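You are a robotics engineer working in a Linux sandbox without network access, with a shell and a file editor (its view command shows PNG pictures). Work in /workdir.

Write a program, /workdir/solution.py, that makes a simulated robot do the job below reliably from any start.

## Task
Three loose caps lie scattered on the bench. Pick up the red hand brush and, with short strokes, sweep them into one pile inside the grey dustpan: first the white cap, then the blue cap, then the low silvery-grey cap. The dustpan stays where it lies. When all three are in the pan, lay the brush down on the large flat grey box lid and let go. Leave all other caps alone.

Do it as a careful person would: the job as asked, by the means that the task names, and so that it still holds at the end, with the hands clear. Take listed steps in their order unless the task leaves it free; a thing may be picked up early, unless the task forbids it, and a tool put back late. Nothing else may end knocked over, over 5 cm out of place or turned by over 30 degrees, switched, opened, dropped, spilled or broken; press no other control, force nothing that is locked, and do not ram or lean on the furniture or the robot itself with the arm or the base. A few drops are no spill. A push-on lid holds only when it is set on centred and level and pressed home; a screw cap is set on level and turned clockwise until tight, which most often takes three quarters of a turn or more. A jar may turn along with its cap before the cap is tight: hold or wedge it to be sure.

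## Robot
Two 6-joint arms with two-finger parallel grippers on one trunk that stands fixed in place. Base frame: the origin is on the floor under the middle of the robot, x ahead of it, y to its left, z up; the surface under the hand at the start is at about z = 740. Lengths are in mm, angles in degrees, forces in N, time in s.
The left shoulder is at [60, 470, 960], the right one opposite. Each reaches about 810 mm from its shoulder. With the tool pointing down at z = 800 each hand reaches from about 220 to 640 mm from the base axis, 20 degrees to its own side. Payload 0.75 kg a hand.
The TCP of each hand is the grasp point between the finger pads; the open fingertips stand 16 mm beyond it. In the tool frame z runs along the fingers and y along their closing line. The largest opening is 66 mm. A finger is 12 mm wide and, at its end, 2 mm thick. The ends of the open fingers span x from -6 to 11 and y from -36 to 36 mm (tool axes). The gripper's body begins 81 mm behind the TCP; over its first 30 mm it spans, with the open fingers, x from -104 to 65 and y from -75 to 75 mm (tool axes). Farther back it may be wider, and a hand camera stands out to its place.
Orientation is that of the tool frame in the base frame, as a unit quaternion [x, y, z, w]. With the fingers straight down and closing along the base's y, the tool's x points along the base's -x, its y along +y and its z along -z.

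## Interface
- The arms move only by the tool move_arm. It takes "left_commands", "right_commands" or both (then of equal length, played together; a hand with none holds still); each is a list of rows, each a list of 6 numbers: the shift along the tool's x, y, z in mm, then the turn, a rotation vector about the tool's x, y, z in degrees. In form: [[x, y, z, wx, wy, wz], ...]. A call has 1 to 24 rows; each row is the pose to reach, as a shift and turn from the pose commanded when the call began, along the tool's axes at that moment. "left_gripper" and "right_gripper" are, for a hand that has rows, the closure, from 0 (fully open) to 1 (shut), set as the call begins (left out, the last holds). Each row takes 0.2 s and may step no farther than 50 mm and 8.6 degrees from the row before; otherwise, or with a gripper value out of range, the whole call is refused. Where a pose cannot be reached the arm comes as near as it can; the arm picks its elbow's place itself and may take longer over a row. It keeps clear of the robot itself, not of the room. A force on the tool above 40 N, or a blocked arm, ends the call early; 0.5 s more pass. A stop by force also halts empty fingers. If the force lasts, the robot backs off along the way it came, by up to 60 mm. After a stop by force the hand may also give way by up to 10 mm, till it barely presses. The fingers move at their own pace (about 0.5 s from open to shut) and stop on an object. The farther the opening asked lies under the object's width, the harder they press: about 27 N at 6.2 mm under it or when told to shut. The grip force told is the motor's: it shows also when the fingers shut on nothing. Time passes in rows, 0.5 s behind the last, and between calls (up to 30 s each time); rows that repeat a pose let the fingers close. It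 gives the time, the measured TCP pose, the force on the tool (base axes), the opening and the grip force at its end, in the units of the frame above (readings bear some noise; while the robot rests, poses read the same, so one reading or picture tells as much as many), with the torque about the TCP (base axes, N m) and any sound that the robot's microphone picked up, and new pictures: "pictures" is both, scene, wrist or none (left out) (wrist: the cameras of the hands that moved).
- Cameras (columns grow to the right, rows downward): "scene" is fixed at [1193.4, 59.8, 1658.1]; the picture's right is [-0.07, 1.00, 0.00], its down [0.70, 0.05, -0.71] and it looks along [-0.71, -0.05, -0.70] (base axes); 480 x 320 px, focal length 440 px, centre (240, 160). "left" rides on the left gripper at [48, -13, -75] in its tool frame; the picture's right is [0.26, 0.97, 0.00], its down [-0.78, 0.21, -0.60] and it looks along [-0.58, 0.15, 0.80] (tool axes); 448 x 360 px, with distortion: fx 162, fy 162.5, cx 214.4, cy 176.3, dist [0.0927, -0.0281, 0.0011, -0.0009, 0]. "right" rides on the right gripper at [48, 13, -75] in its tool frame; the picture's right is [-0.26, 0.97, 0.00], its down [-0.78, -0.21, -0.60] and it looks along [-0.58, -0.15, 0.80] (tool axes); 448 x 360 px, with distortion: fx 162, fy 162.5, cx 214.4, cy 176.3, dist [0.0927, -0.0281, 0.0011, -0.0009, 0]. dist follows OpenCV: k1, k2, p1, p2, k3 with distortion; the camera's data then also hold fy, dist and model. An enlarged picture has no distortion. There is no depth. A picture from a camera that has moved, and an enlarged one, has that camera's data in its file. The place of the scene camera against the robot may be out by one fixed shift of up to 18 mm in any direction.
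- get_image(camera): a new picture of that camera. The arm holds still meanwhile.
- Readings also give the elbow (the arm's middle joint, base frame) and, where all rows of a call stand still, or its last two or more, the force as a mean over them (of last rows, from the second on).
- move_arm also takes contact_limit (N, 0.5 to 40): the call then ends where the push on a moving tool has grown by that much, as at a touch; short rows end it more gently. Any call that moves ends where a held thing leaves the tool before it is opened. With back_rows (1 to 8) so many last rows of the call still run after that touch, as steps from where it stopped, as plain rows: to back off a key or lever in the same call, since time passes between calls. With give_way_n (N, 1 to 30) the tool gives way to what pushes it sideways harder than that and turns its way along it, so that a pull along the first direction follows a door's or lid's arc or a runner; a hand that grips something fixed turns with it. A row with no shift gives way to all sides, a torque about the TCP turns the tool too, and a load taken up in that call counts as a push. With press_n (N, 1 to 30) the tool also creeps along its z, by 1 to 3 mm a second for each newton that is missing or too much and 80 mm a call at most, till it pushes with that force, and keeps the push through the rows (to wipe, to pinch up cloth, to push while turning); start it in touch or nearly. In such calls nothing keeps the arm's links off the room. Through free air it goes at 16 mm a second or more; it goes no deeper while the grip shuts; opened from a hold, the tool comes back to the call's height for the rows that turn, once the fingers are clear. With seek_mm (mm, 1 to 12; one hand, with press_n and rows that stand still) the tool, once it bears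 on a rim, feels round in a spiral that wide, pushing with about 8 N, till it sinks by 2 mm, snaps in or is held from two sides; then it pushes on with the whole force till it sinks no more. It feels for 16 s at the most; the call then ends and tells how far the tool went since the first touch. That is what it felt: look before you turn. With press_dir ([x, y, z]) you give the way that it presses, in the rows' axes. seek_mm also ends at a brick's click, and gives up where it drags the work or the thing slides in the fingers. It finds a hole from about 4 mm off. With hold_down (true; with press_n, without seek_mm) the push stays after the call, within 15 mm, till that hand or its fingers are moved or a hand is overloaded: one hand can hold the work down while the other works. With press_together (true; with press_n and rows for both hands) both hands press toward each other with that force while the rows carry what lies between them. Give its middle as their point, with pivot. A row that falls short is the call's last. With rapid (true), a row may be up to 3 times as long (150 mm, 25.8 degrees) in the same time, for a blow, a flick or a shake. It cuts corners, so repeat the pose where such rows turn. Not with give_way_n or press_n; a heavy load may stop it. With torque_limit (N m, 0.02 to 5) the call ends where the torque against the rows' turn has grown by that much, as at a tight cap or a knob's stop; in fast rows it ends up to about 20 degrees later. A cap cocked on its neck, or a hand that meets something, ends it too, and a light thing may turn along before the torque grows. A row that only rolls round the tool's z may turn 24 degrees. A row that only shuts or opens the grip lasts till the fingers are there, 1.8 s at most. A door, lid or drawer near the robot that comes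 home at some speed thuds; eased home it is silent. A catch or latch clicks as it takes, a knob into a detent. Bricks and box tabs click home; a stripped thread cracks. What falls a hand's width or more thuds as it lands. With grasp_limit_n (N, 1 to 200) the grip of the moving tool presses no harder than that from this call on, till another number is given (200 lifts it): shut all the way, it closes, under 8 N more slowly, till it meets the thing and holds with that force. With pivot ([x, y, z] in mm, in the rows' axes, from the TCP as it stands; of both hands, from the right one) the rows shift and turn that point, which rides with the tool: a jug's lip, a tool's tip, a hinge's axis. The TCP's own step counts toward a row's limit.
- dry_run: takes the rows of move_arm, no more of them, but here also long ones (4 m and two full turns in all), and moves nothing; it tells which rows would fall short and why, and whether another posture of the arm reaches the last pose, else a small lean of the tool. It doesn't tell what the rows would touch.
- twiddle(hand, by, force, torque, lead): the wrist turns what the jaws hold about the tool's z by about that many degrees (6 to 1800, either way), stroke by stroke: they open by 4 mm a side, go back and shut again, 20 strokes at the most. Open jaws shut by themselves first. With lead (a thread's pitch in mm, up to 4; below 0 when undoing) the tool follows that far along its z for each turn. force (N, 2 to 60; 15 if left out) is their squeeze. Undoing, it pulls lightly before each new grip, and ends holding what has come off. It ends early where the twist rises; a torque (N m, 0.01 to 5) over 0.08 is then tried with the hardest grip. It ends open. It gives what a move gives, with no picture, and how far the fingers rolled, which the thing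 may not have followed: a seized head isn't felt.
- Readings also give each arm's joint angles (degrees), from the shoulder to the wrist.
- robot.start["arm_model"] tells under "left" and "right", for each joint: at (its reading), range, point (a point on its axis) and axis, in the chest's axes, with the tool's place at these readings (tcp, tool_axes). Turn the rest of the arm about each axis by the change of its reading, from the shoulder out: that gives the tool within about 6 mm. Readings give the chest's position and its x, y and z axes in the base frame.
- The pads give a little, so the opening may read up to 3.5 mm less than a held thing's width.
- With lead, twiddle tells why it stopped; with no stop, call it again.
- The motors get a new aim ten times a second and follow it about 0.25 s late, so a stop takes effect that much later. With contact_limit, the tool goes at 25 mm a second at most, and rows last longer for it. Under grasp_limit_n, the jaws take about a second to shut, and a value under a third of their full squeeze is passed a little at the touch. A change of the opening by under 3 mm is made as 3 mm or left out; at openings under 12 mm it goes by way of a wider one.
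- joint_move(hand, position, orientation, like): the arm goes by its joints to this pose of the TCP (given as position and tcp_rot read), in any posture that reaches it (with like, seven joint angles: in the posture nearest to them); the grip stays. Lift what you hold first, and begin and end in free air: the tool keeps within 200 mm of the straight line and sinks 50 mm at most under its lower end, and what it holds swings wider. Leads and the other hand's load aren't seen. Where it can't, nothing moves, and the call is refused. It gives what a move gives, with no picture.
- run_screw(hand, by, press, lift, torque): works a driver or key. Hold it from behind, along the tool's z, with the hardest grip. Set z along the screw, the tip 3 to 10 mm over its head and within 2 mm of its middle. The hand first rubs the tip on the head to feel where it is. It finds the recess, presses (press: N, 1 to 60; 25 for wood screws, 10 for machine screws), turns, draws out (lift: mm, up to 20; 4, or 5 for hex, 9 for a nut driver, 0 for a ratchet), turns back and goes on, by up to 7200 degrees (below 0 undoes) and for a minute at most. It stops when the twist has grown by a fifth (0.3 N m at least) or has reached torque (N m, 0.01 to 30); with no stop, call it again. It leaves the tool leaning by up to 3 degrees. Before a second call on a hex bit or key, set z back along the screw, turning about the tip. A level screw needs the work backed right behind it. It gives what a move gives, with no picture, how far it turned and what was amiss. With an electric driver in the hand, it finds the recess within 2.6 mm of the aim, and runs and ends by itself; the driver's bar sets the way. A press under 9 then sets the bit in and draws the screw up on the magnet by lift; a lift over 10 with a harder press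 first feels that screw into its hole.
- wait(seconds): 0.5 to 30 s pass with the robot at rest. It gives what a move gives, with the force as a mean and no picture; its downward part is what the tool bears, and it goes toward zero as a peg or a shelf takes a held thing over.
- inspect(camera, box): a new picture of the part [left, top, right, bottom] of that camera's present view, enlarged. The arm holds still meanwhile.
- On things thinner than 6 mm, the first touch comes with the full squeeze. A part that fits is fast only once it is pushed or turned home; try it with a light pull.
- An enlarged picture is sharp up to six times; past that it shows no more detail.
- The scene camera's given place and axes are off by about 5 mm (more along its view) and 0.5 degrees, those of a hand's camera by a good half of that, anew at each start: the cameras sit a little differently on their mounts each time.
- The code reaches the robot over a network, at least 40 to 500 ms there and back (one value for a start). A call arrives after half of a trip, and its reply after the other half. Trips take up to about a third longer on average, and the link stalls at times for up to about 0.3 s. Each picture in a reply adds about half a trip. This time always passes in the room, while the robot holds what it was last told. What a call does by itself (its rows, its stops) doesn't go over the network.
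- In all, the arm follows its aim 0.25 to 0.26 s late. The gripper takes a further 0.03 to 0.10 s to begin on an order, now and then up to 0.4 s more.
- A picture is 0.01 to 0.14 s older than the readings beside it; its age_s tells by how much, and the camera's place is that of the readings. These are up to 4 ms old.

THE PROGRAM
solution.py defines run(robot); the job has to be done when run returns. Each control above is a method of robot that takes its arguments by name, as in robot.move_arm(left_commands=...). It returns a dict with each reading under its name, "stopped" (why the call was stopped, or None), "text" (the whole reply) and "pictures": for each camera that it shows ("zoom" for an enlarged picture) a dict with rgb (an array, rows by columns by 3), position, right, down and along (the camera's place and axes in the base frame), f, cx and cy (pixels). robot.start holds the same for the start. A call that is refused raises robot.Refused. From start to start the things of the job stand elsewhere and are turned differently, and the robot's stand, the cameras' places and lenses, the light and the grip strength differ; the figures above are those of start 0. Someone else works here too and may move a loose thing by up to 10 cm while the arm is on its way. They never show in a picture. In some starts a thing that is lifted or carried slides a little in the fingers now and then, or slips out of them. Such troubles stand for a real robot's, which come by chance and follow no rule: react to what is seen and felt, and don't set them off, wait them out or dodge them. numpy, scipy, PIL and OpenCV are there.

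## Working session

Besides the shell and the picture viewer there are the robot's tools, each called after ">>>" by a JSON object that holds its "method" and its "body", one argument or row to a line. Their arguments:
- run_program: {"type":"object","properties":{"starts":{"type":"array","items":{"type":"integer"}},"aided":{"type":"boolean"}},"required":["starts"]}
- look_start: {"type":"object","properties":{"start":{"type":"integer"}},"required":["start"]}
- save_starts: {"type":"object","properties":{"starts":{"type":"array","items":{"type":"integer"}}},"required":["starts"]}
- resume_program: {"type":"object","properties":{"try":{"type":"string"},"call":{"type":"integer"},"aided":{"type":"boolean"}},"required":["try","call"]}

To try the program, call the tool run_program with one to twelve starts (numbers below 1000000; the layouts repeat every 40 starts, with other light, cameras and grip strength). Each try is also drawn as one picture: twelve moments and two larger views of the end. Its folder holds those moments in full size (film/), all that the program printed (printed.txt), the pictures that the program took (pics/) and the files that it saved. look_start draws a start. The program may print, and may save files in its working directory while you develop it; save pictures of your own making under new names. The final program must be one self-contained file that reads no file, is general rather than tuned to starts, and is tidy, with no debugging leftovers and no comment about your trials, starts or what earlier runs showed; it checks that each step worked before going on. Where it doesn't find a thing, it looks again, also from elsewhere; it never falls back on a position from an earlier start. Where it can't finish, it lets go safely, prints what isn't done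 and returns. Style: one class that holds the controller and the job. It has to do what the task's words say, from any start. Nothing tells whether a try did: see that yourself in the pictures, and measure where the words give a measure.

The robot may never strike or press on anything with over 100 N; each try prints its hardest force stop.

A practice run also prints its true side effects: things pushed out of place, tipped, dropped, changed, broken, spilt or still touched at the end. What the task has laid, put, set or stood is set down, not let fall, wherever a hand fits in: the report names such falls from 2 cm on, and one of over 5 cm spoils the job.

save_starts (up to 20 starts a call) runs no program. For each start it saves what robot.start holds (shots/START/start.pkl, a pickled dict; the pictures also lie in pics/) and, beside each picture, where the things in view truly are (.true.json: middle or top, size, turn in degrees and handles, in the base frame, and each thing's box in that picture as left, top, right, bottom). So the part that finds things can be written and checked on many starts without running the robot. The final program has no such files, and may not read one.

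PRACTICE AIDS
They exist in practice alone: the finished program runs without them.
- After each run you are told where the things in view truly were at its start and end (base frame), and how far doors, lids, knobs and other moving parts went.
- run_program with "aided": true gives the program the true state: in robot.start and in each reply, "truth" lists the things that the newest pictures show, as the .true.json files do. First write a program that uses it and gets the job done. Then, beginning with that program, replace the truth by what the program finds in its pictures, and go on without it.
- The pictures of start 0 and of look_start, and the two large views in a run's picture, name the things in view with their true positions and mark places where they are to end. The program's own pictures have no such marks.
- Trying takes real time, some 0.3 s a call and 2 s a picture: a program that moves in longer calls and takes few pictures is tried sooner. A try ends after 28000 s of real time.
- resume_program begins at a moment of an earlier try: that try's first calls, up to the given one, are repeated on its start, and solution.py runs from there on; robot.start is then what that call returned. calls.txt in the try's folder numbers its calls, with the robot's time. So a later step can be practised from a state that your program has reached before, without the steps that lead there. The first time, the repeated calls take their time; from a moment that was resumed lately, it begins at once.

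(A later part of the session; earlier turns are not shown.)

```bash
cd /workdir; wc -l src/*.py; cat build.sh; cat src/d_look.py
```

```text
  495 src/a_head.py
  158 src/b_move.py
  256 src/c_see.py
  241 src/d_look.py
  228 src/e_plan.py
  400 src/f_job.py
 1778 total
#!/bin/bash
cd /workdir/src; cat a_head.py b_move.py c_see.py d_look.py e_plan.py f_job.py > ../dev/main.py
if [ -n "$1" ]; then cat ../dev/main.py "../dev/$1.py" > ../solution.py; else cp ../dev/main.py ../solution.py; fi
python3 -m py_compile ../solution.py; wc -l ../dev/main.py

    def see_cap(self, name, ring):
        """Update a cap from a ring that was taken for it."""
        view, height = ring.view, CAPS[name] + 1
        rim = ring.rims[CAPS[name]]
        value = np.array([*rim[:2], BENCH, 0, 0, 0])
        if not self.known(name) or norm(rim[:2] - self.spot_of(name)[:2]) > 9:
            self.guess(name, value)
        start = self.state.copy()
        start[SLOT[name]] = value
        pixel = ring.pixels[CAPS[name]]
        state, cov, _, _ = self.solve(view, name, np.array([(0, 0, height)] * 2), pixel, np.eye(2), 1.2, start)
        self.accept(name, state, cov)

    def track_caps(self, view, middle, lost):
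        """Update the caps that a view shows round a place, and give their names; a lost cap may be anywhere."""
        rings = self.rings(view, middle[:2] - 170, middle[:2] + 170)

        def merit(name, ring):
            if ring is None:
                return 0.0
            if (ring.blue > 0.35) != (name == "blue"):
                return -np.inf
            spread = 8 + min(12, np.sqrt(self.cov[SLOT[name], SLOT[name]][0, 0]))
            looks = {"white": 8 * min(0, ring.light - 0.05), "grey": -4 * max(0, ring.light - 0.1), "blue": 2}[name]
            strayed = np.log1p((norm((ring.spot - self.spot_of(name))[:2]) / spread) ** 2)
            if self.stroke and self.stroke.name == name:  # the brush may have left it behind
                track = np.linspace(self.stroke.start, self.spot_of(name), 9)
                strayed = min(strayed, 0.8 + np.log1p((norm((ring.spot - track)[:, :2]).min() / spread) ** 2))
            return 16 * (ring.score - 0.36) + looks - (min(strayed, 2.2) if name == lost else strayed)

        best = max(permutations(rings + [None] * len(CAPS), len(CAPS)), key=lambda pick: sum(map(merit, CAPS, pick)))
        seen = [(name, ring) for name, ring in zip(CAPS, best) if ring]
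        for name, ring in seen:
            self.see_cap(name, ring)
        return [name for name, _ in seen]

    def search_caps(self, views):
        """Find the caps anywhere in these views and tell them apart by their colour."""
        groups = []
        rings = [ring for view in views for ring in self.rings(view, np.array([150, -350]), np.array([820, 560]))]
        for ring in sorted(rings, key=lambda ring: -ring.score):
            near = [group for group in groups if norm((group[0].spot - ring.spot)[:2]) < 32]
            if near:
                near[0].append(ring)
            elif ring.score > 0.52:
                groups.append([ring])
        groups.sort(key=lambda group: -sum(ring.score - 0.4 for ring in group))
        blue = [group for group in groups if group[0].blue > 0.35]
        pale = [group for group in groups if group[0].blue <= 0.35][:2]
        pale.sort(key=lambda group: -min(ring.light for ring in group))
        if not blue or len(pale) < 2:
            return False
        white, grey = (min(ring.light for ring in group) for group in pale)
        if white < grey + 0.08:
            return False
        for name, group in zip(CAPS, (pale[0], blue[0], pale[1])):
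            for ring in group:
                self.see_cap(name, ring)
        return True

    # ---------------------------------------------------------------- looking

    def survey(self):
        """Find everything, from more and more places till all is found."""
        views = []
        for stations in SURVEY:
            for station in stations:
                targets = {hand: tool(at, heading * DEG, tilt * DEG)
                           for hand, (at, heading, tilt) in zip(SIDE, (station[:3], station[3:]))}
                self.move({hand: self.flight(hand, target) for hand, target in targets.items()}, pictures=True)
                views += [self.view_of(hand) for hand in SIDE]
            left, right = views[0::2], views[1::2]
            if not self.known("pan"):
                self.search(left[-len(stations):], "pan", (520, 300), (300, 320), ALL_ROUND)
            if not self.known("bench"):
                self.search(left, "bench", (210, 500), (80, 220), np.arange(-3, 4) * 2 * DEG)
            if not self.known("lid"):
                self.search(right, "lid", (560, -300), (220, 300), np.arange(0, 180, 3) * DEG)
                for view, name in product(views, ("lid", "bench")):
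                    if self.known(name) and (view.hand == "left") == (name == "lid"):
                        self.track(view, name)
            if not self.known("brush"):
                self.search_brush(right, (360, -280), (240, 340))
            if self.known("bench") and not self.known("white"):
                self.search_caps(views)
            missing = [name for name in (*EDGES, *CAPS) if not self.known(name)]
            if not missing:
                return
        raise RuntimeError("not found: " + ", ".join(missing))

    def viewpoint(self, hand, wanted, welcome, tried):
        """A pose from which the hand's camera sees the wanted points, and if it can the welcome ones."""
        holding, lens, land = self.holder == hand, self.lens[hand], self.terrain(CAPS)
        if holding:
            tilts, heights, aims = (40, 26), (0, 60), ((-0.62, -0.66), (-0.85, -0.58), (-0.5, -0.5), (-0.9, -0.8))
        else:
            tilts, heights, aims = (0, 18, 36), (110, 190), ((0.1, -0.55), (0.5, -0.5), (-0.2, -0.7), (0.05, -0.3))
        points, middle = np.vstack([wanted, welcome]), wanted.mean(0)
        now, options = inverse(hand, self.pose(hand)), []
        for heading, tilt, height in product(np.arange(0, 360, 15) * DEG, tilts, heights):
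            upright = tool(shoulder(hand) * [1, 1, 0] + [250, 0, 0], heading, tilt * DEG)
            upright = raised(upright, self.aloft(hand, upright)[2, 3] + height)
            for x, y in aims:
                camera = upright @ lens.mount
                ray = camera[:3, :3] @ [x * SIDE[hand], y, 1]
                pose = shifted(upright, middle - camera[:3, 3] - ray * (middle[2] - camera[2, 3]) / ray[2])
                if not reachable(hand, pose, self.grip if holding else None):
                    continue
                camera = pose @ lens.mount
                eye = camera[:3, 3]
                seen = sample(lens.free[holding], project(lens, camera, points)[None])[0] > 0
                sight = points + (eye - points) * (np.linspace(3, 50, 30)[:, None, None] / (eye[2] - points[:, 2:]))
                seen &= (land.height[cells_at(sight)] < sight[..., 2] - BENCH).all(0)
                score = 10 * seen[:len(wanted)].mean() + 2.5 * seen[len(wanted):].sum() / max(len(welcome), 1)
                score -= 0.8 * abs(inverse(hand, pose) - now).max() + norm(eye - middle) / 250
                options.append((score - sum(4 * np.exp(-(norm(eye - other) / 110) ** 2) for other in tried), pose))
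        return max(options, key=lambda option: option[0])[1] if options else None

    def look(self, hand, wanted, welcome=np.zeros((0, 3)), tried=None):
        """Take a picture of some points, and update the pan, the lid and the bench from it."""
        if self.holder == "left" and self.seat()[1] > MOST_SLIDE:
            self.put_aside()
        pose = self.viewpoint(hand, wanted, welcome, tried or [])
        if pose is None:
            return None
        self.fly(hand, pose, pictures=True)
        view = self.view_of(hand)
        if tried is not None:
            tried.append((pose @ view.lens.mount)[:3, 3])
        self.loosen(hand, WOBBLE_SPREAD / 2)
        self.loosen("pan", [1.5, 1.5, 0, 0.3 * DEG, 0, 0])
        bare = self.without_caps(view)
        view.seen = {name: self.track(bare, name) for name in ("pan", "bench", "lid")}
        self.pan_age = {True: 0, None: self.pan_age + 1, False: np.inf}[view.seen["pan"]]
        self.note_seat(view)
        return view

    def without_caps(self, view):
        """The view, with the places where the map has caps left out."""
        camera, free = self.camera(view, self.state), view.free.copy()
        for name, height in CAPS.items():
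            outline = [(CAP_RADIUS + 5) * way(a) + [0, 0, z] for a in ALL_ROUND[::6] for z in (0, height + 5)]
            pixels = project(view.lens, camera, self.spot_of(name) + outline)
            if local(camera, self.spot_of(name))[2] > 60:
                cv2.fillConvexPoly(free, cv2.convexHull(pixels.astype(np.int32)), 0)
        return Record(**{**vars(view), "free": free})

    def note_seat(self, view):
        """Measure how the brush sits in the left hand, by where its head ends and how wide its handle shows."""
        if not self.holder == view.hand == "left":
            return
        lens, camera, middle = view.lens, GRIP["left"] @ view.lens.mount, np.array([GRIP_ALONG, 0, HANDLE_HEIGHT])
        slopes = np.arange(24, -40, -0.25) * DEG
        ends = middle + [[rot_y(slope) @ [HEAD_ARM, side, -0.5] for slope in slopes] for side in range(-12, 13, 4)]
        self.casts.append(np.median((view.colour - view.grey[..., None])[(view.free > 0) & (view.red < 0.1)], 0))
        colour = sample(view.colour, project(lens, camera, ends)) - np.median(self.casts, 0)
        red, green, blue = np.moveaxis(colour, -1, 0)
        pink = np.median(red - green - 0.11 * np.maximum(0, green - blue), 0)
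        slope = slopes[np.clip(pink - 0.12, -0.1, 0.03).cumsum().argmax()]
        pixels = grid((170, 1), (440, 170), 3, 0)[..., :2].reshape(-1, 2)
        rays = cv2.undistortPoints(((pixels - lens.centre) / lens.focal)[:, None], np.eye(3), np.array(lens.dist))[:, 0]
        rays = np.column_stack([rays, np.ones(len(rays))]) @ camera[:3, :3].T
        votes = np.where(sample(view.red, pixels[None])[0] > 0.25, 1, -0.6)

        def agreement(seat):
            axis, offset = rot_y(slope - seat[0] / HEAD_ARM)[:, 0], middle + [0, seat[1], -seat[0]] - camera[:3, 3]
            across = np.cross(axis, rays)
            ahead = np.cross(across, axis) @ offset > 0
            return (ahead & (abs(across @ offset) < HANDLE_RADIUS * norm(across))) @ votes

        slide, _ = max(product(range(-12, 27), (-3, -1.5, 0, 1.5, 3)), key=agreement)
        self.seats.append((slope, slide + 3.5))  # the handle's corners make it look that much nearer

    def seat(self):
        """The pitch of the brush in the left hand and how far it has slid down; in doubt, its tip is taken as low."""
        slope, slide = np.maximum(np.median(self.seats[-3:], 0), self.seats[-1])
        return slope - slide / HEAD_ARM, slide

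    def lip_points(self):
        return apply(self.pose_of("pan"), list(product((0, PAN_LIP), np.linspace(-118, 118, 7), [8])))

    def find_pan(self, hand):
        views, tried = [], []
        for _ in range(4):
            view = self.look(hand, self.lip_points(), tried=tried)
            if view is None:
                break
            views.append(view)
            if view.seen["pan"]:
                return
        if not views or not self.search(views, "pan", self.spot_of("pan")[:2], (160, 160), ALL_ROUND):
            raise RuntimeError("the dustpan isn't to be seen")
        self.pan_age = 0

    def find_cap(self, name):
        """Look at a cap: where it should be, where it was, then round that place, then all over the bench."""
        last, tried = self.spot_of(name), []
        spots = [last] * 2 + [self.stroke.start if self.stroke else last] * 2
        spots += [last + 100 * way(a * DEG) for a in range(0, 360, 72)]
        spots += sorted(grid((270, -150), (760, 560), 160, BENCH).reshape(-1, 3), key=lambda spot: norm(spot - last))
        ring = np.array([r * way(a * DEG) + [0, 0, z] for r, z in ((29, 10), (48, 26)) for a in range(0, 360, 45)])
        for count in range(len(spots)):
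            spot = spots[count]
            near = norm(spot - self.spot_of("pan")) < 260
            view = self.look("left", spot + ring, self.lip_points()[:None if near else 0], tried)
            if view is not None and name in self.track_caps(view, spot, name if count else None):
                if not count or norm(self.spot_of(name) - spot) < 40:
                    return
                spots.insert(count + 1, self.spot_of(name))
        raise RuntimeError(f"the {name} cap isn't to be seen")

    def brush_points(self):
        return apply(self.pose_of("brush"), list(product(np.linspace(-160, 160, 9), (-30, 30), [HANDLE_HEIGHT])))

    def over_lid(self, points):
        return (abs(local(self.pose_of("lid"), points)[..., :2]) < LID_HALF).all(-1)

    def find_brush(self):
        """Look at the brush from two places or more, with the nearer hand, and find out how it lies."""
        last, views, tried = self.spot_of("brush"), [], []
        points, z = self.brush_points(), BENCH + LID_HEIGHT * self.over_lid(apply(self.pose_of("brush"), BRUSH_MIDDLE))
        for shift in [np.zeros(3)] * 3 + [170 * way(a * DEG) for a in range(0, 360, 60)]:
            view = self.look("left" if (last + shift)[1] > -30 else "right", points + shift, tried=tried)
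            views += [view] if view is not None else []
            if len(views) > 1 and self.search_brush(views[-3:], (last + shift)[:2], (170, 170), z):
                return
        self.found.discard("brush")
        self.survey()

    def check_brush(self, hand):
        """Whether the hand sees the brush, its butt too, from close by where the map has it; the map is refined."""
        before, tried = self.spot_of("brush"), []
        self.loosen("brush", [4, 4, 1, 1 * DEG, 0, 0])
        for _ in range(3):
            view = self.look(hand, self.brush_points(), tried=tried)
            if view is None or not self.track(view, "brush") or norm(self.spot_of("brush") - before) > 25:
                return False
            if (self.snap(view, "brush", self.state, 2)[0][:, 0] < -128).sum() > 2:
                break
        return True
```

```bash
cd /workdir; cat src/a_head.py
```

```text
"""Sweep three caps into a dustpan with a hand brush, then lay the brush on the box lid.

The hand cameras keep a map of the bench in a Kalman filter, which also learns by how much the
joints differ from their readings. The left hand sweeps: after every stroke it looks at the cap
and plans the rest of the way anew, round the pan if its mouth faces away. The right hand fetches
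the brush, brushes far caps within the left hand's reach, and lays the brush on the lid.

Lengths are in mm, angles in radians, poses are 4 x 4 matrices in the base frame. The brush's
frame has its origin on the bristle tips under its middle and x toward its head. The pan's frame
has its origin in the middle of the lip's edge and x into the pan.
"""
from itertools import permutations, product
from types import SimpleNamespace as Record

import cv2
import numpy as np
from scipy.spatial.transform import Rotation

DEG = np.pi / 180
ALL_ROUND = np.arange(0, 360, 4) * DEG

# The arms.
SIDE = {"left": 1.0, "right": -1.0}
UPPER_ARM, UPPER_BEND, FOREARM, HAND = np.hypot(59.55, 300), np.arctan2(59.55, 300), 300.0, 199.7
REACH, EASY_REACH, LEAST_RADIUS = 596.0, 520.0, 215.0  # of the wrist, from the shoulder
JOINT_LOW = np.array([-170, -100, 8, -100, 12, -162]) * DEG
JOINT_HIGH = np.array([170, 66, 170, 100, 122, 162]) * DEG
JOINT_STOPS = np.array([[-174, -103, 3, -174, -104, -174], [174, 69, 177, 174, 125, 174]]) * DEG
FRICTION = np.array([0.17, 0.58, 0.5, 0.2, 0.22, 0.24]) * DEG  # dead band of each joint
FRICTION_BY_LOAD = np.array([0, 0.075, 0, 0.05, 0.1, 0]) * DEG  # its growth for each N m
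SAG = np.array([0, 0.165, 0.09, 0.6, 0.4, 0]) * DEG  # give that the readings show, for each N m
FLEX = np.array([0, -0.03, 0.05, 0.1, 0.7, 0]) * DEG  # give that they don't show
STALL_LOAD, MOST_LOAD = 12.35, 11.9  # N m: under which a shoulder can't rise, and the most it is made to lift
ELBOW_REACH = 576.0  # up to here elbow and wrist can lift the brush without the shoulder
PLATFORM_X, PLATFORM_TOP = 175.0, 833.0  # front and top of the robot's own platform

# The things.
BENCH, BENCH_DEPTH = 740.0, 715.0
CAPS = {"white": 26.0, "blue": 26.0, "grey": 17.0}  # heights, in the order of sweeping
CAP_RADIUS = 29.0
PAN_DEPTH, PAN_HALF, PAN_LIP, PAN_LENGTH = 219.0, 122.5, 46.0, 343.0
LID_HALF, LID_HEIGHT = np.array([159.0, 119.0]), 18.0
HANDLE_HEIGHT, HANDLE_RADIUS, TUFT_TIP = 63.0, 11.0, 136.0
BRUSH_WEIGHT, BRUSH_MIDDLE = 2.8, (30, 0, 50)  # N, and where it acts
# The ways in which the brush can rest (on its bristles, either side, its back): height, pitch, roll.
RESTS = [(0, 0, 0), (18, 0, 90 * DEG), (18, 0, -90 * DEG), (69, 3.4 * DEG, np.pi)]

# The work.
TRANSIT = 848.0  # the lowest point of a travelling hand or brush stays above this
GRIP_ALONG, GRIP_HEIGHT, GRIP_TILT = -42.0, 61.0, 40 * DEG  # the handle's end then rests under the camera
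WIDTH = {"left": 21.5, "right": 35.7}  # of the brush where each hand takes it
EASY_SWEEP = 730.0  # from the shoulder; the right hand pushes a cap toward the left till it is this near
HOVER = 2.0  # of the bristles over the bench
SOFT_GRIP = 10.0  # N: in such a grip the brush swings by its weight
HEAD_ARM = 142 - GRIP_ALONG  # from the fingers to the end of the head
MOST_SLIDE = 10.0  # once the brush has slid this far in the fingers, it is set down and taken anew
TOPPLING = 25  # pixels: a brush that moves so far in the picture as the fingers open doesn't stand by itself
DIPPED = 128.0  # the place along the brush of a cap that its tip dips into
RUN_UP, LONGEST = 20.0, 120.0  # of a stroke
LIP_GAP, FLICK_FROM, FLICK_TO = 15.0, -50.0, 16.0  # measured from where the cap meets the lip
OVER_LIP = -19.5  # a cap whose middle is seen deeper than this has surely mounted the lip
# Ways to hold the brush to a cap: quarter turns from its heading to the stroke, place along it, pitch, roll.
# In the last ones its tip dips into the cap and drags it, for places with no room beside the cap.
HOLDS = np.array([(side, along, pitch * DEG, roll * DEG) for side in (1, -1) for roll in (0, 14, -14, 28, -28)
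                  for along, pitch in ((25, 3), (60, 3), (92, 3), (116, 3), (116, 14), (120, 25))]
                 + [(side, along, 5.5 * DEG, 0) for side in (1, -1) for along in (60, 92)]
                 + [(side / 3, DIPPED, pitch * DEG, 0) for side in range(-5, 7) for pitch in (18, 28)])
DRAGS = HOLDS[:, 1] == DIPPED
# Rounds of places to look from: position, heading and tilt in degrees of the left hand, then of the right.
SURVEY = [[((380, 330, 1120), 0, 12, (340, -300, 1120), 0, -5),
           ((500, 330, 1090), 0, 25, (440, -330, 1100), 0, 15),
           ((470, 110, 1040), 0, 20, (380, -380, 1080), 70, 5),
           ((280, 130, 1100), 0, -10, (380, -280, 1000), 90, 20),
           ((340, 170, 1090), 0, -5, (430, -280, 1000), 90, 30),
           ((430, 130, 1000), -90, 30, (380, -330, 1080), -40, 0),
           ((400, 260, 1060), -75, 12, (330, -540, 1100), -20, 0)],
          [((420, 420, 1090), 60, 10, (400, -200, 1050), 40, 10),
           ((380, 150, 1050), -30, 5, (330, -420, 1150), 0, 0),
           ((280, 90, 1050), -20, -10, (430, -330, 1000), 75, 25),
           ((560, 300, 1050), -60, 20, (520, -380, 1050), 50, 20),
           ((330, 450, 1150), 0, 0, (420, -540, 1100), 0, 20)]]
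CELL, LEVELS = 2.5, np.array([0, 18, 26, 34, 42, 50, 58, 66])  # of the map of free room
CORNER, CELLS = np.array([-200.0, -1000.0]), (600, 840)

# The filter's state: six numbers for each entry.
SLOT = {name: slice(6 * i, 6 * i + 6) for i, name in enumerate(
    ["left", "right", "left camera", "right camera", "wobble", "bench", "pan", "lid", "brush", *CAPS])}
JOINT_SPREAD = np.array([1.0, 0.45, 0.45, 2.3, 1.4, 2.0]) * DEG
MOUNT_SPREAD = np.array([2.2, 2.2, 3.5, 0.25 * DEG, 0.25 * DEG, 0.25 * DEG])
WOBBLE_SPREAD = np.array([0.15, 0.08, 0.08, 0.25, 0.2, 0.1]) * DEG


def rot_x(a):
    c, s = np.cos(a), np.sin(a)
    return np.array([[1, 0, 0], [0, c, -s], [0, s, c]])


def rot_y(a):
    c, s = np.cos(a), np.sin(a)
    return np.array([[c, 0, s], [0, 1, 0], [-s, 0, c]])


def rot_z(a):
    c, s = np.cos(a), np.sin(a)
    return np.array([[c, -s, 0], [s, c, 0], [0, 0, 1]])


def frame(position, axes=np.eye(3)):
    pose = np.eye(4)
    pose[:3, :3], pose[:3, 3] = axes, position
    return pose


def place(state):
    """The pose for x, y, z, yaw, pitch, roll."""
    return frame(state[:3], rot_z(state[3]) @ rot_y(state[4]) @ rot_x(state[5]))


def tool(position, heading, tilt, roll=0.0):
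    """A tool pose with the fingers pointing down, and forward along the heading by tilt."""
    return frame(position, rot_z(heading) @ rot_x(roll) @ rot_y(np.pi - tilt))


def shifted(pose, by):
    return frame(pose[:3, 3] + by, pose[:3, :3])


def raised(pose, by):
    return shifted(pose, [0, 0, by])


def tipped(pose, angle):
    return pose @ frame([0, 0, 0], rot_y(angle))


def apply(pose, points):
    return np.asarray(points, float) @ pose[:3, :3].T + pose[:3, 3]


def local(pose, points):
    return (np.asarray(points, float) - pose[:3, 3]) @ pose[:3, :3]


def way(angle):
    return np.array([np.cos(angle), np.sin(angle), 0.0])


def wrap(angle):
    return (angle + np.pi) % (2 * np.pi) - np.pi


def norm(vectors):
    return np.linalg.norm(vectors, axis=-1)


def turn_between(a, b):
    return Rotation.from_matrix(a[:3, :3].T @ b[:3, :3]).as_rotvec()


def grid(low, high, step, z):
    x, y = np.meshgrid(np.arange(low[0], high[0], step), np.arange(low[1], high[1], step), indexing="ij")
    return np.stack([x, y, np.full_like(x, z)], -1).astype(float)


def shoulder(hand):
    return np.array([60, 470 * SIDE[hand], 960])


def from_shoulder(hand, points):
    return norm((points - shoulder(hand))[..., :2])


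def wrist(hand, pose):
    """The place of the wrist as seen from the shoulder."""
    return pose[:3, 3] - HAND * pose[:3, 2] - shoulder(hand)


def links(hand, q):
    """The axes of turret, forearm, wrist and tool, and the places of elbow and wrist."""
    mirror = -SIDE[hand]
    turret = rot_z(mirror * q[0])
    fore = turret @ rot_y(q[1] + q[2])
    rolled = fore @ rot_z(mirror * q[3])
    elbow = turret @ rot_y(q[1] + UPPER_BEND)[:, 2] * UPPER_ARM
    return turret, fore, rolled, rolled @ rot_y(q[4]) @ rot_z(mirror * q[5]), elbow, elbow + FOREARM * fore[:, 2]


def forward(hand, q):
    *_, axes, _, centre = links(hand, q)
    return frame(shoulder(hand) + centre + HAND * axes[:, 2], axes)


def inverse(hand, pose):
    """The joint angles for a pose; beyond reach, those of the stretched arm."""
    mirror, w = -SIDE[hand], wrist(hand, pose)
    azimuth = np.arctan2(w[1], w[0])
    cosine = np.clip((w @ w - UPPER_ARM ** 2 - FOREARM ** 2) / (2 * UPPER_ARM * FOREARM), -1, 1)
    bend = np.arccos(cosine)
    lean = np.arctan2(norm(w[:2]), w[2]) - np.arctan2(FOREARM * np.sin(bend), UPPER_ARM + FOREARM * cosine)
    rest = (rot_z(azimuth) @ rot_y(lean + bend)).T @ pose[:3, :3]
    return np.array([mirror * azimuth, lean - UPPER_BEND, bend + UPPER_BEND,
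                     mirror * np.arctan2(rest[1, 2], rest[0, 2]), np.arccos(np.clip(rest[2, 2], -1, 1)),
                     mirror * np.arctan2(rest[2, 1], -rest[2, 0])])


def gravity(hand, q):
    """The torque of the arm's weight about each joint, in N m."""
    turret, fore, rolled, axes, elbow, centre = links(hand, q)
    masses = np.array([0.8, 0.8, 0.9])
    places = np.array([0.6 * elbow, elbow + 150 * fore[:, 2], centre + axes @ [-15, 0, 85]])
    joints = [(turret[:, 2], 0, 0), (turret[:, 1], 0, 0), (turret[:, 1], elbow, 1),
              (-SIDE[hand] * fore[:, 2], elbow, 2), (rolled[:, 1], centre, 2), (-SIDE[hand] * axes[:, 2], centre, 2)]
    levers = [(axis, masses[first:] @ (places[first:] - pivot)) for axis, pivot, first in joints]
    return 9.81e-3 * np.array([axis[1] * lever[0] - axis[0] * lever[1] for axis, lever in levers])


def shoulder_load(hand, pose, grip, x=0.0, y=0.0):
    """The torque, in N m, with which the shoulder bears arm and brush when the pose is shifted by x and y."""
    wx, wy, wz = wrist(hand, pose).tolist()
    radius = np.maximum(np.hypot(x + wx, y + wy), 1)
    elbow = UPPER_ARM * np.cos(np.arccos(np.minimum(np.hypot(radius, wz) / 605.8, 1)) + np.arctan2(wz, radius))
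    weight, moment = 12.75, 8.83 * pose[:3, :3] @ [-15, 0, 85]
    if grip is not None:
        weight += BRUSH_WEIGHT
        moment = moment + BRUSH_WEIGHT * pose[:3, :3] @ (local(grip, BRUSH_MIDDLE) + [0, 0, HAND])
    outward = (float(moment[0]) * (x + wx) + float(moment[1]) * (y + wy)) / radius
    return (8.63 * elbow + weight * radius + outward) / 1000


def platform_gap(point):
    """How far a point 55 mm behind the fingers is from where the robot's platform stops the hand."""
    return point[0] - PLATFORM_X - np.sqrt(np.maximum(0, 68 ** 2 - np.maximum(0, point[2] - PLATFORM_TOP) ** 2))


def reachable(hand, pose, grip=None, load=MOST_LOAD):
    """Whether the hand can go to a pose and back, with the brush if a grip is given."""
    w, q, corners = wrist(hand, pose), inverse(hand, pose), apply(pose, [(-104, 60, -81), (-104, -60, -81)])
    return bool(norm(w) <= REACH and norm(w[:2]) >= LEAST_RADIUS and (q > JOINT_LOW).all() and (q < JOINT_HIGH).all()
                and platform_gap(pose[:3, 3] - 55 * pose[:3, 2]) > 0 and shoulder_load(hand, pose, grip) < load
                and ((corners[:, 0] > PLATFORM_X + 20) | (corners[:, 2] > PLATFORM_TOP + 12)).all())


def well_within_reach(hand, brush, grip, margin):
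    """Whether the hand can hold the brush by this grip even if it stands this far off the given pose."""
    return all(reachable(hand, shifted(brush @ grip, margin * way(a * DEG)), grip) for a in range(0, 360, 90))


def with_wrist(hand, pose, reach, z):
    """The pose, shifted so that the wrist is this far from the shoulder and this high above it."""
    w = wrist(hand, pose)
    return shifted(pose, [*(w[:2] * (np.sqrt(max(reach ** 2 - z ** 2, 1e4)) / norm(w[:2]) - 1)), z - w[2]])


def lifted(hand, pose, by):
    """The pose, raised; by a stretched arm on an arc about the shoulder, the elbow opening a little."""
    w = wrist(hand, pose)
    reach = min(norm(w + [0, 0, by]), 570) if norm(w) < EASY_REACH else min(norm(w) + by / 30, REACH + 5)
    return with_wrist(hand, pose, reach, w[2] + by)


def unloading(hand, start):
    """Poses by which elbow and wrist lift the brush and turn it aside, so that a stalled shoulder can rise."""
    q, w = inverse(hand, start), wrist(hand, start)
    path = [shifted(start, links(hand, [*q[:2], bend, *q[3:]])[-1] - w)
            for bend in np.linspace(q[2], min(q[2], UPPER_BEND + 32 * DEG), 5)[1:]]
    centre, axes = shoulder(hand) + wrist(hand, path[-1]), start[:3, :3]
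    pitch = max(0, 75 - path[-1][2, 3] + start[2, 3]) / 3.8 * DEG
    aside = wrap(np.arctan2(-axes[0, 1], axes[1, 1]) - np.arctan2(w[1], w[0]))
    turns = [axes @ rot_y(-part) for part in np.linspace(0, pitch, 5)[1:]]
    turns += [rot_z(part) @ turns[-1] for part in np.linspace(0, np.copysign(80 * DEG, aside) - aside, 11)[1:]]
    return path + [frame(centre + HAND * turn[:, 2], turn) for turn in turns]


def draw_in(hand, start, goal):
    """Poses by which a stretched arm first raises its shoulder and only then bends its elbow.

    If it did both at once, the joints' friction would read as a force great enough to stop it.
    """
    last, path = inverse(hand, goal), [start]
    while inverse(hand, path[-1])[1] > last[1] - 0.5 * DEG and len(path) < 13:
        path.append(lifted(hand, start, 32 * len(path)))
    corner = inverse(hand, path[-1])
    count = int(np.ceil(norm(path[-1][:3, 3] - goal[:3, 3]) / 38))
    return path[1:] + [forward(hand, q) for q in np.linspace(corner, last, count + 1)[1:]]


def straight(start, end, mm, degrees, least=1):
    """Poses along the straight line, without its start, in steps of at most mm and degrees."""
    shift, turn = end[:3, 3] - start[:3, 3], turn_between(start, end)
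    count = int(np.ceil(max(1, least, norm(shift) / mm, norm(turn) / DEG / degrees)))
    return [frame(start[:3, 3] + t * shift, start[:3, :3] @ Rotation.from_rotvec(t * turn).as_matrix())
            for t in np.arange(1, count + 1) / count]


def swing(hand, start, end):
    """Poses along an arc round the shoulder, on which the hand never turns through its stop."""
    def split(pose):
        w = wrist(hand, pose)
        azimuth, heading = np.arctan2(w[1], w[0]), np.arctan2(-pose[0, 1], pose[1, 1])
        return np.array([norm(w[:2]), azimuth, w[2], wrap(heading - azimuth)]), rot_z(-heading) @ pose[:3, :3]

    def at(t):
        radius, azimuth, z, heading = a + t * (b - a)
        axes = rot_z(azimuth + heading) @ lean_a @ Rotation.from_rotvec(t * turn).as_matrix()
        return frame(shoulder(hand) + radius * way(azimuth) + [0, 0, z] + HAND * axes[:, 2], axes)

    (a, lean_a), (b, lean_b) = split(start), split(end)
    turn = turn_between(lean_a, lean_b)
    coarse = [at(t) for t in np.linspace(0, 1, 7)]
    pace = max(max(norm(q[:3, 3] - p[:3, 3]) / 42, norm(turn_between(p, q)) / DEG / 7.3)
               for p, q in zip(coarse, coarse[1:]))
    count = max(1, int(np.ceil(6 * pace)))
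    return [at(t) for t in np.arange(1, count + 1) / count]


# The tool's pose in the brush's frame as each hand sweeps: the left holds the handle, the right the head.
GRIP = {"left": tool([GRIP_ALONG, 0, GRIP_HEIGHT], 0, GRIP_TILT), "right": tool([20, 0, 54], 0, 28 * DEG)}
# Grips on the head by which the right hand can carry the brush, the plainest first.
HEAD_GRIPS = [tool([along, 0, 54], turn * DEG, tilt * DEG, roll * DEG) for tilt, along, roll, turn in
              sorted(product((0, 15, -15, 30, -30), (30, 48, 12), (0, 10, -10), (0, 180)),
                     key=lambda o: abs(o[0] - 5) / 15 + abs(o[1] - 30) / 12 + abs(o[2]) / 4 + o[3] / 900)]


def pinch(along, z, facing, tilt, roll=0.0):
    """The tool's pose when its fingertips hold the handle here; facing -1 puts the camera on the head's side."""
    axes = rot_x(roll) @ tool([0, 0, 0], np.pi * (facing < 0), facing * tilt)[:3, :3]
    return frame([along, 0, z] - 7 * axes[:, 2], axes)


def rolling(along, side, facing, tilt):
    """Tool poses, over the footprint of a brush on this side, that roll it onto its back.

    The hand takes the square handle over its corners, so that it leans first one way, then the other.
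    """
    return [shifted(pinch(along, 22, facing, tilt, side * (a - 135 * DEG)), [0, side * 17 * np.cos(a), 0])
            for a in np.linspace(94, 162, 15) * DEG]


def eased(hand, grip):
    """The grip as the fingers shut or open: the left hand tips forward, to keep its camera off the handle."""
    return tipped(grip, 7 * DEG * (hand == "left"))


def body_points(grip, opening):
    """Upright discs (x, y, lowest z, radius), in the brush's frame, that cover the brush and the hand."""
    brush = [(x, 0, z, r) for x in (-8, 20, 48, 75, 100, 124) for z, r in ((0, 16), (50, 19))]
    brush += [(x, 0, 52, 12) for x in (-45, -75, -105, -132)] + [(131, 0, 64, 15)]
    hand = [(0, opening / 2 + 8, 16, 8), (58, 25, -72, 14), (30, 72, -81, 10)]
    return np.array(brush + [(*apply(grip, (x, side * y, z)), r) for x, y, z, r in hand for side in (1, -1)])


def brush_at_cap(direction, hold, height):
    """The brush's pose as it pushes a cap of this height that lies on the bench at x = y = 0."""
    side, along, pitch, roll = hold
    heading = direction - side * np.pi / 2
    behind, z = CAP_RADIUS + 12 + height * np.tan(max(0, -roll)), 12 * abs(np.sin(roll))
    if along == DIPPED:
        behind, z = 0, max(1, height - 5 - 37 * np.tan(pitch))
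    tip = (TUFT_TIP - along) * way(heading) - behind * way(direction) + [0, 0, BENCH + z]
    return frame(tip, rot_z(heading) @ rot_x(side * roll) @ rot_y(pitch)) @ frame([-TUFT_TIP, 0, 0])


def cell_offsets(vectors):
    return np.rint(vectors[..., :2] / CELL).astype(int) @ [CELLS[1], 1]


def cells_at(points):
    return cell_offsets(np.clip(points[..., :2] - CORNER, 0, CELL * (np.array(CELLS) - 1)))


def level_at(z):
    """The index of the map of free room that holds for a point at this height, with a margin."""
    return np.maximum(np.searchsorted(LEVELS, z - BENCH - 5, "right") - 1, 0)


def crowding(room):
    """The price of passing something this close."""
    return np.where(room < 2, np.inf, 2.5 * (np.maximum(0, 26 - room) / 18) ** 2)


def free_mask(hand, holding, shape, middle):
    """The part of a hand camera's picture that its own fingers and the brush don't hide."""
    if holding:
        corners = [(-240, -5), (5, -5), (-42, 95), (-42, 122), (-240, 130)]
    else:
        corners = [(-240, -5), (240, -5), (240, 212), (55, 143), (40, 160), (55, 260), (-85, 260), (-45, 140),
                   (-45, 113), (-240, 113)]
    polygon = np.array([(middle + SIDE[hand] * column, row) for column, row in corners], np.int32)
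    mask = cv2.fillPoly(np.zeros(shape, np.uint8), [polygon], 1)
    mask[:2], mask[:, :2], mask[:, -2:] = 0, 0, 0
    return mask


def project(lens, camera, points):
    """The pixels of points; far outside the picture for those behind or beside the camera."""
    seen = local(camera, points)
    x, y = np.moveaxis(seen[..., :2] / np.maximum(seen[..., 2:], 1e-3), -1, 0)
    k1, k2, p1, p2, k3 = lens.dist
    r2 = np.minimum(x * x + y * y, 3.2)
    gain = 1 + r2 * (k1 + r2 * (k2 + r2 * k3))
    x, y = np.clip(x, -3, 3), np.clip(y, -3, 3)
    bent = [x * gain + 2 * p1 * x * y + p2 * (r2 + 2 * x * x), y * gain + p1 * (r2 + 2 * y * y) + 2 * p2 * x * y]
    return np.stack(bent, -1) * lens.focal + lens.centre


def sample(image, pixels):
    """The picture's values at an array of pixels, rows by columns by 2."""
    return cv2.remap(image, pixels.astype(np.float32), None, cv2.INTER_LINEAR, borderMode=cv2.BORDER_REPLICATE)


def grazed(vertices, direction, eye):
    """The two vertices on the outline of a convex prism, each with its outward direction."""
    side = np.cross(direction, vertices.mean(0) - eye)
    side /= norm(side)
    bearing = ((vertices - eye) @ side) / ((vertices - eye) @ np.cross(side, direction))
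    return (vertices[bearing.argmax()], side), (vertices[bearing.argmin()], -side)


def brush_edges(eye):
    angles = np.arange(0, 360, 20) * DEG
    round_ = HANDLE_RADIUS * np.column_stack([0 * angles, np.cos(angles), np.sin(angles)]) + [0, 0, HANDLE_HEIGHT]
    block = np.array(list(product([0], [-17.5, 17.5], [52, 64])))
    axis, edges, bare = np.array([1.0, 0, 0]), [], eye[2] > 52 - 0.8 * abs(eye[1])
    for section, first, last, count in ((round_, -125, -40, 10), (block, -15, 100, 12)):
        edges += [(p + first * axis, p + last * axis, out, count) for p, out in grazed(section, axis, eye)
                  if eye[2] > 20 or section is round_ or (p[1] * eye[1] > 1500 and out[2] > 0)]
    butt = np.array([(-142, 0, HANDLE_HEIGHT), *(round_ - 132 * axis)])
    for end, sign in ((butt, -1), (block * [1, 0.7, 1] + 141 * axis, 1))[:1 + bare]:
        across = np.cross(axis, end.mean(0) - eye)
        across /= norm(across)
        p, out = max(grazed(end, across, eye), key=lambda found: sign * found[1][0])
        p = p - across * ((p - end.mean(0)) @ across)
        edges.append((p - 3 * across, p + 3 * across, out, 5))
    return edges


def pan_edges(eye):
    edges = [((0, -116, 0.5), (0, 116, 0.5), (1, 0, 0), 24), ((PAN_LIP, -108, 5), (PAN_LIP, 108, 5), (-1, 0, 0), 22)]
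    if eye[0] < 170:
        edges.append(((216, -100, 3), (216, 100, 3), (1, 0, 0), 10))
    if eye[0] > 270:
        edges.append(((219, -112, 0), (219, 112, 0), (-1, 0, 0), 10))
    for side in (1, -1):
        edges.append(((4, 121 * side, 2), (30, 121 * side, 4), (0, -side, 0), 6))
        if eye[1] * side < 60:
            edges.append(((70, 120 * side, 3), (190, 120 * side, 3), (0, side, 0), 6))
        if eye[1] * side > 180:
            edges.append(((70, 122 * side, 0), (210, 122 * side, 0), (0, -side, 0), 6))
    return edges


def lid_edges(_eye):
    edges = []
    for axis, side in product((0, 1), (1, -1)):
        out, along = side * np.eye(3)[axis], np.eye(3)[1 - axis] * (LID_HALF[1 - axis] - 20)
        middle = out * (LID_HALF[axis] - 1) + [0, 0, LID_HEIGHT - 1]
        edges.append((middle - along, middle + along, out, 14))
    return edges


def bench_edges(_eye):
    return [((15, 0, 0), (650, 0, 0), (0, 1, 0), 36), ((0, -15, 0), (0, -1000, 0), (-1, 0, 0), 44)]


# For an eye at a place in the thing's frame: its edges as start, end, way to the darker (for the
# brush: less red) side and number of samples. The bench's origin is its near left corner.
EDGES = {"brush": brush_edges, "pan": pan_edges, "lid": lid_edges, "bench": bench_edges}


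def edge_samples(name, eye):
    """Points on a thing's edges, with the edge's direction and the way to its darker side at each."""
    edges = EDGES[name](eye)
    counts = [edge[3] for edge in edges]
    along = np.array([np.subtract(end, start) for start, end, _, _ in edges], float)
    return (np.concatenate([np.linspace(start, end, count) for start, end, _, count in edges]),
            np.repeat(along / norm(along)[:, None], counts, 0), np.repeat([edge[2] for edge in edges], counts, 0))


def ring_response(image, free, step):
    """How well the edges of a plan view agree with a cap's circle round each place, up to 1."""
    image = cv2.GaussianBlur(image, (0, 0), 0.6)
    gx, gy = np.gradient(image, axis=0), np.gradient(image, axis=1)
    xx, yy, xy = (gx * gx).mean(-1), (gy * gy).mean(-1), (gx * gy).mean(-1)
    weight = free / (xx + yy + 0.012 ** 2)
    offsets = grid((-36, -36), (37, 37), step, 0)
    ring = np.exp(-0.5 * ((norm(offsets) - CAP_RADIUS + 0.5) / 2) ** 2)
    ring, twice = ring / ring.sum(), 2 * np.arctan2(offsets[..., 1], offsets[..., 0])
    return sum(cv2.filter2D((part * weight).astype(np.float32), -1, ring * wave, borderType=cv2.BORDER_CONSTANT)
               for part, wave in ((xx - yy, np.cos(twice)), (2 * xy, np.sin(twice))))


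def peaks(score, least, apart, most):
    """The indices of the best local maxima above least."""
    found = np.argwhere((score >= cv2.dilate(score, np.ones((2 * apart + 1,) * 2))) & (score > least))
    return sorted(map(tuple, found), key=lambda index: -score[index])[:most]
```

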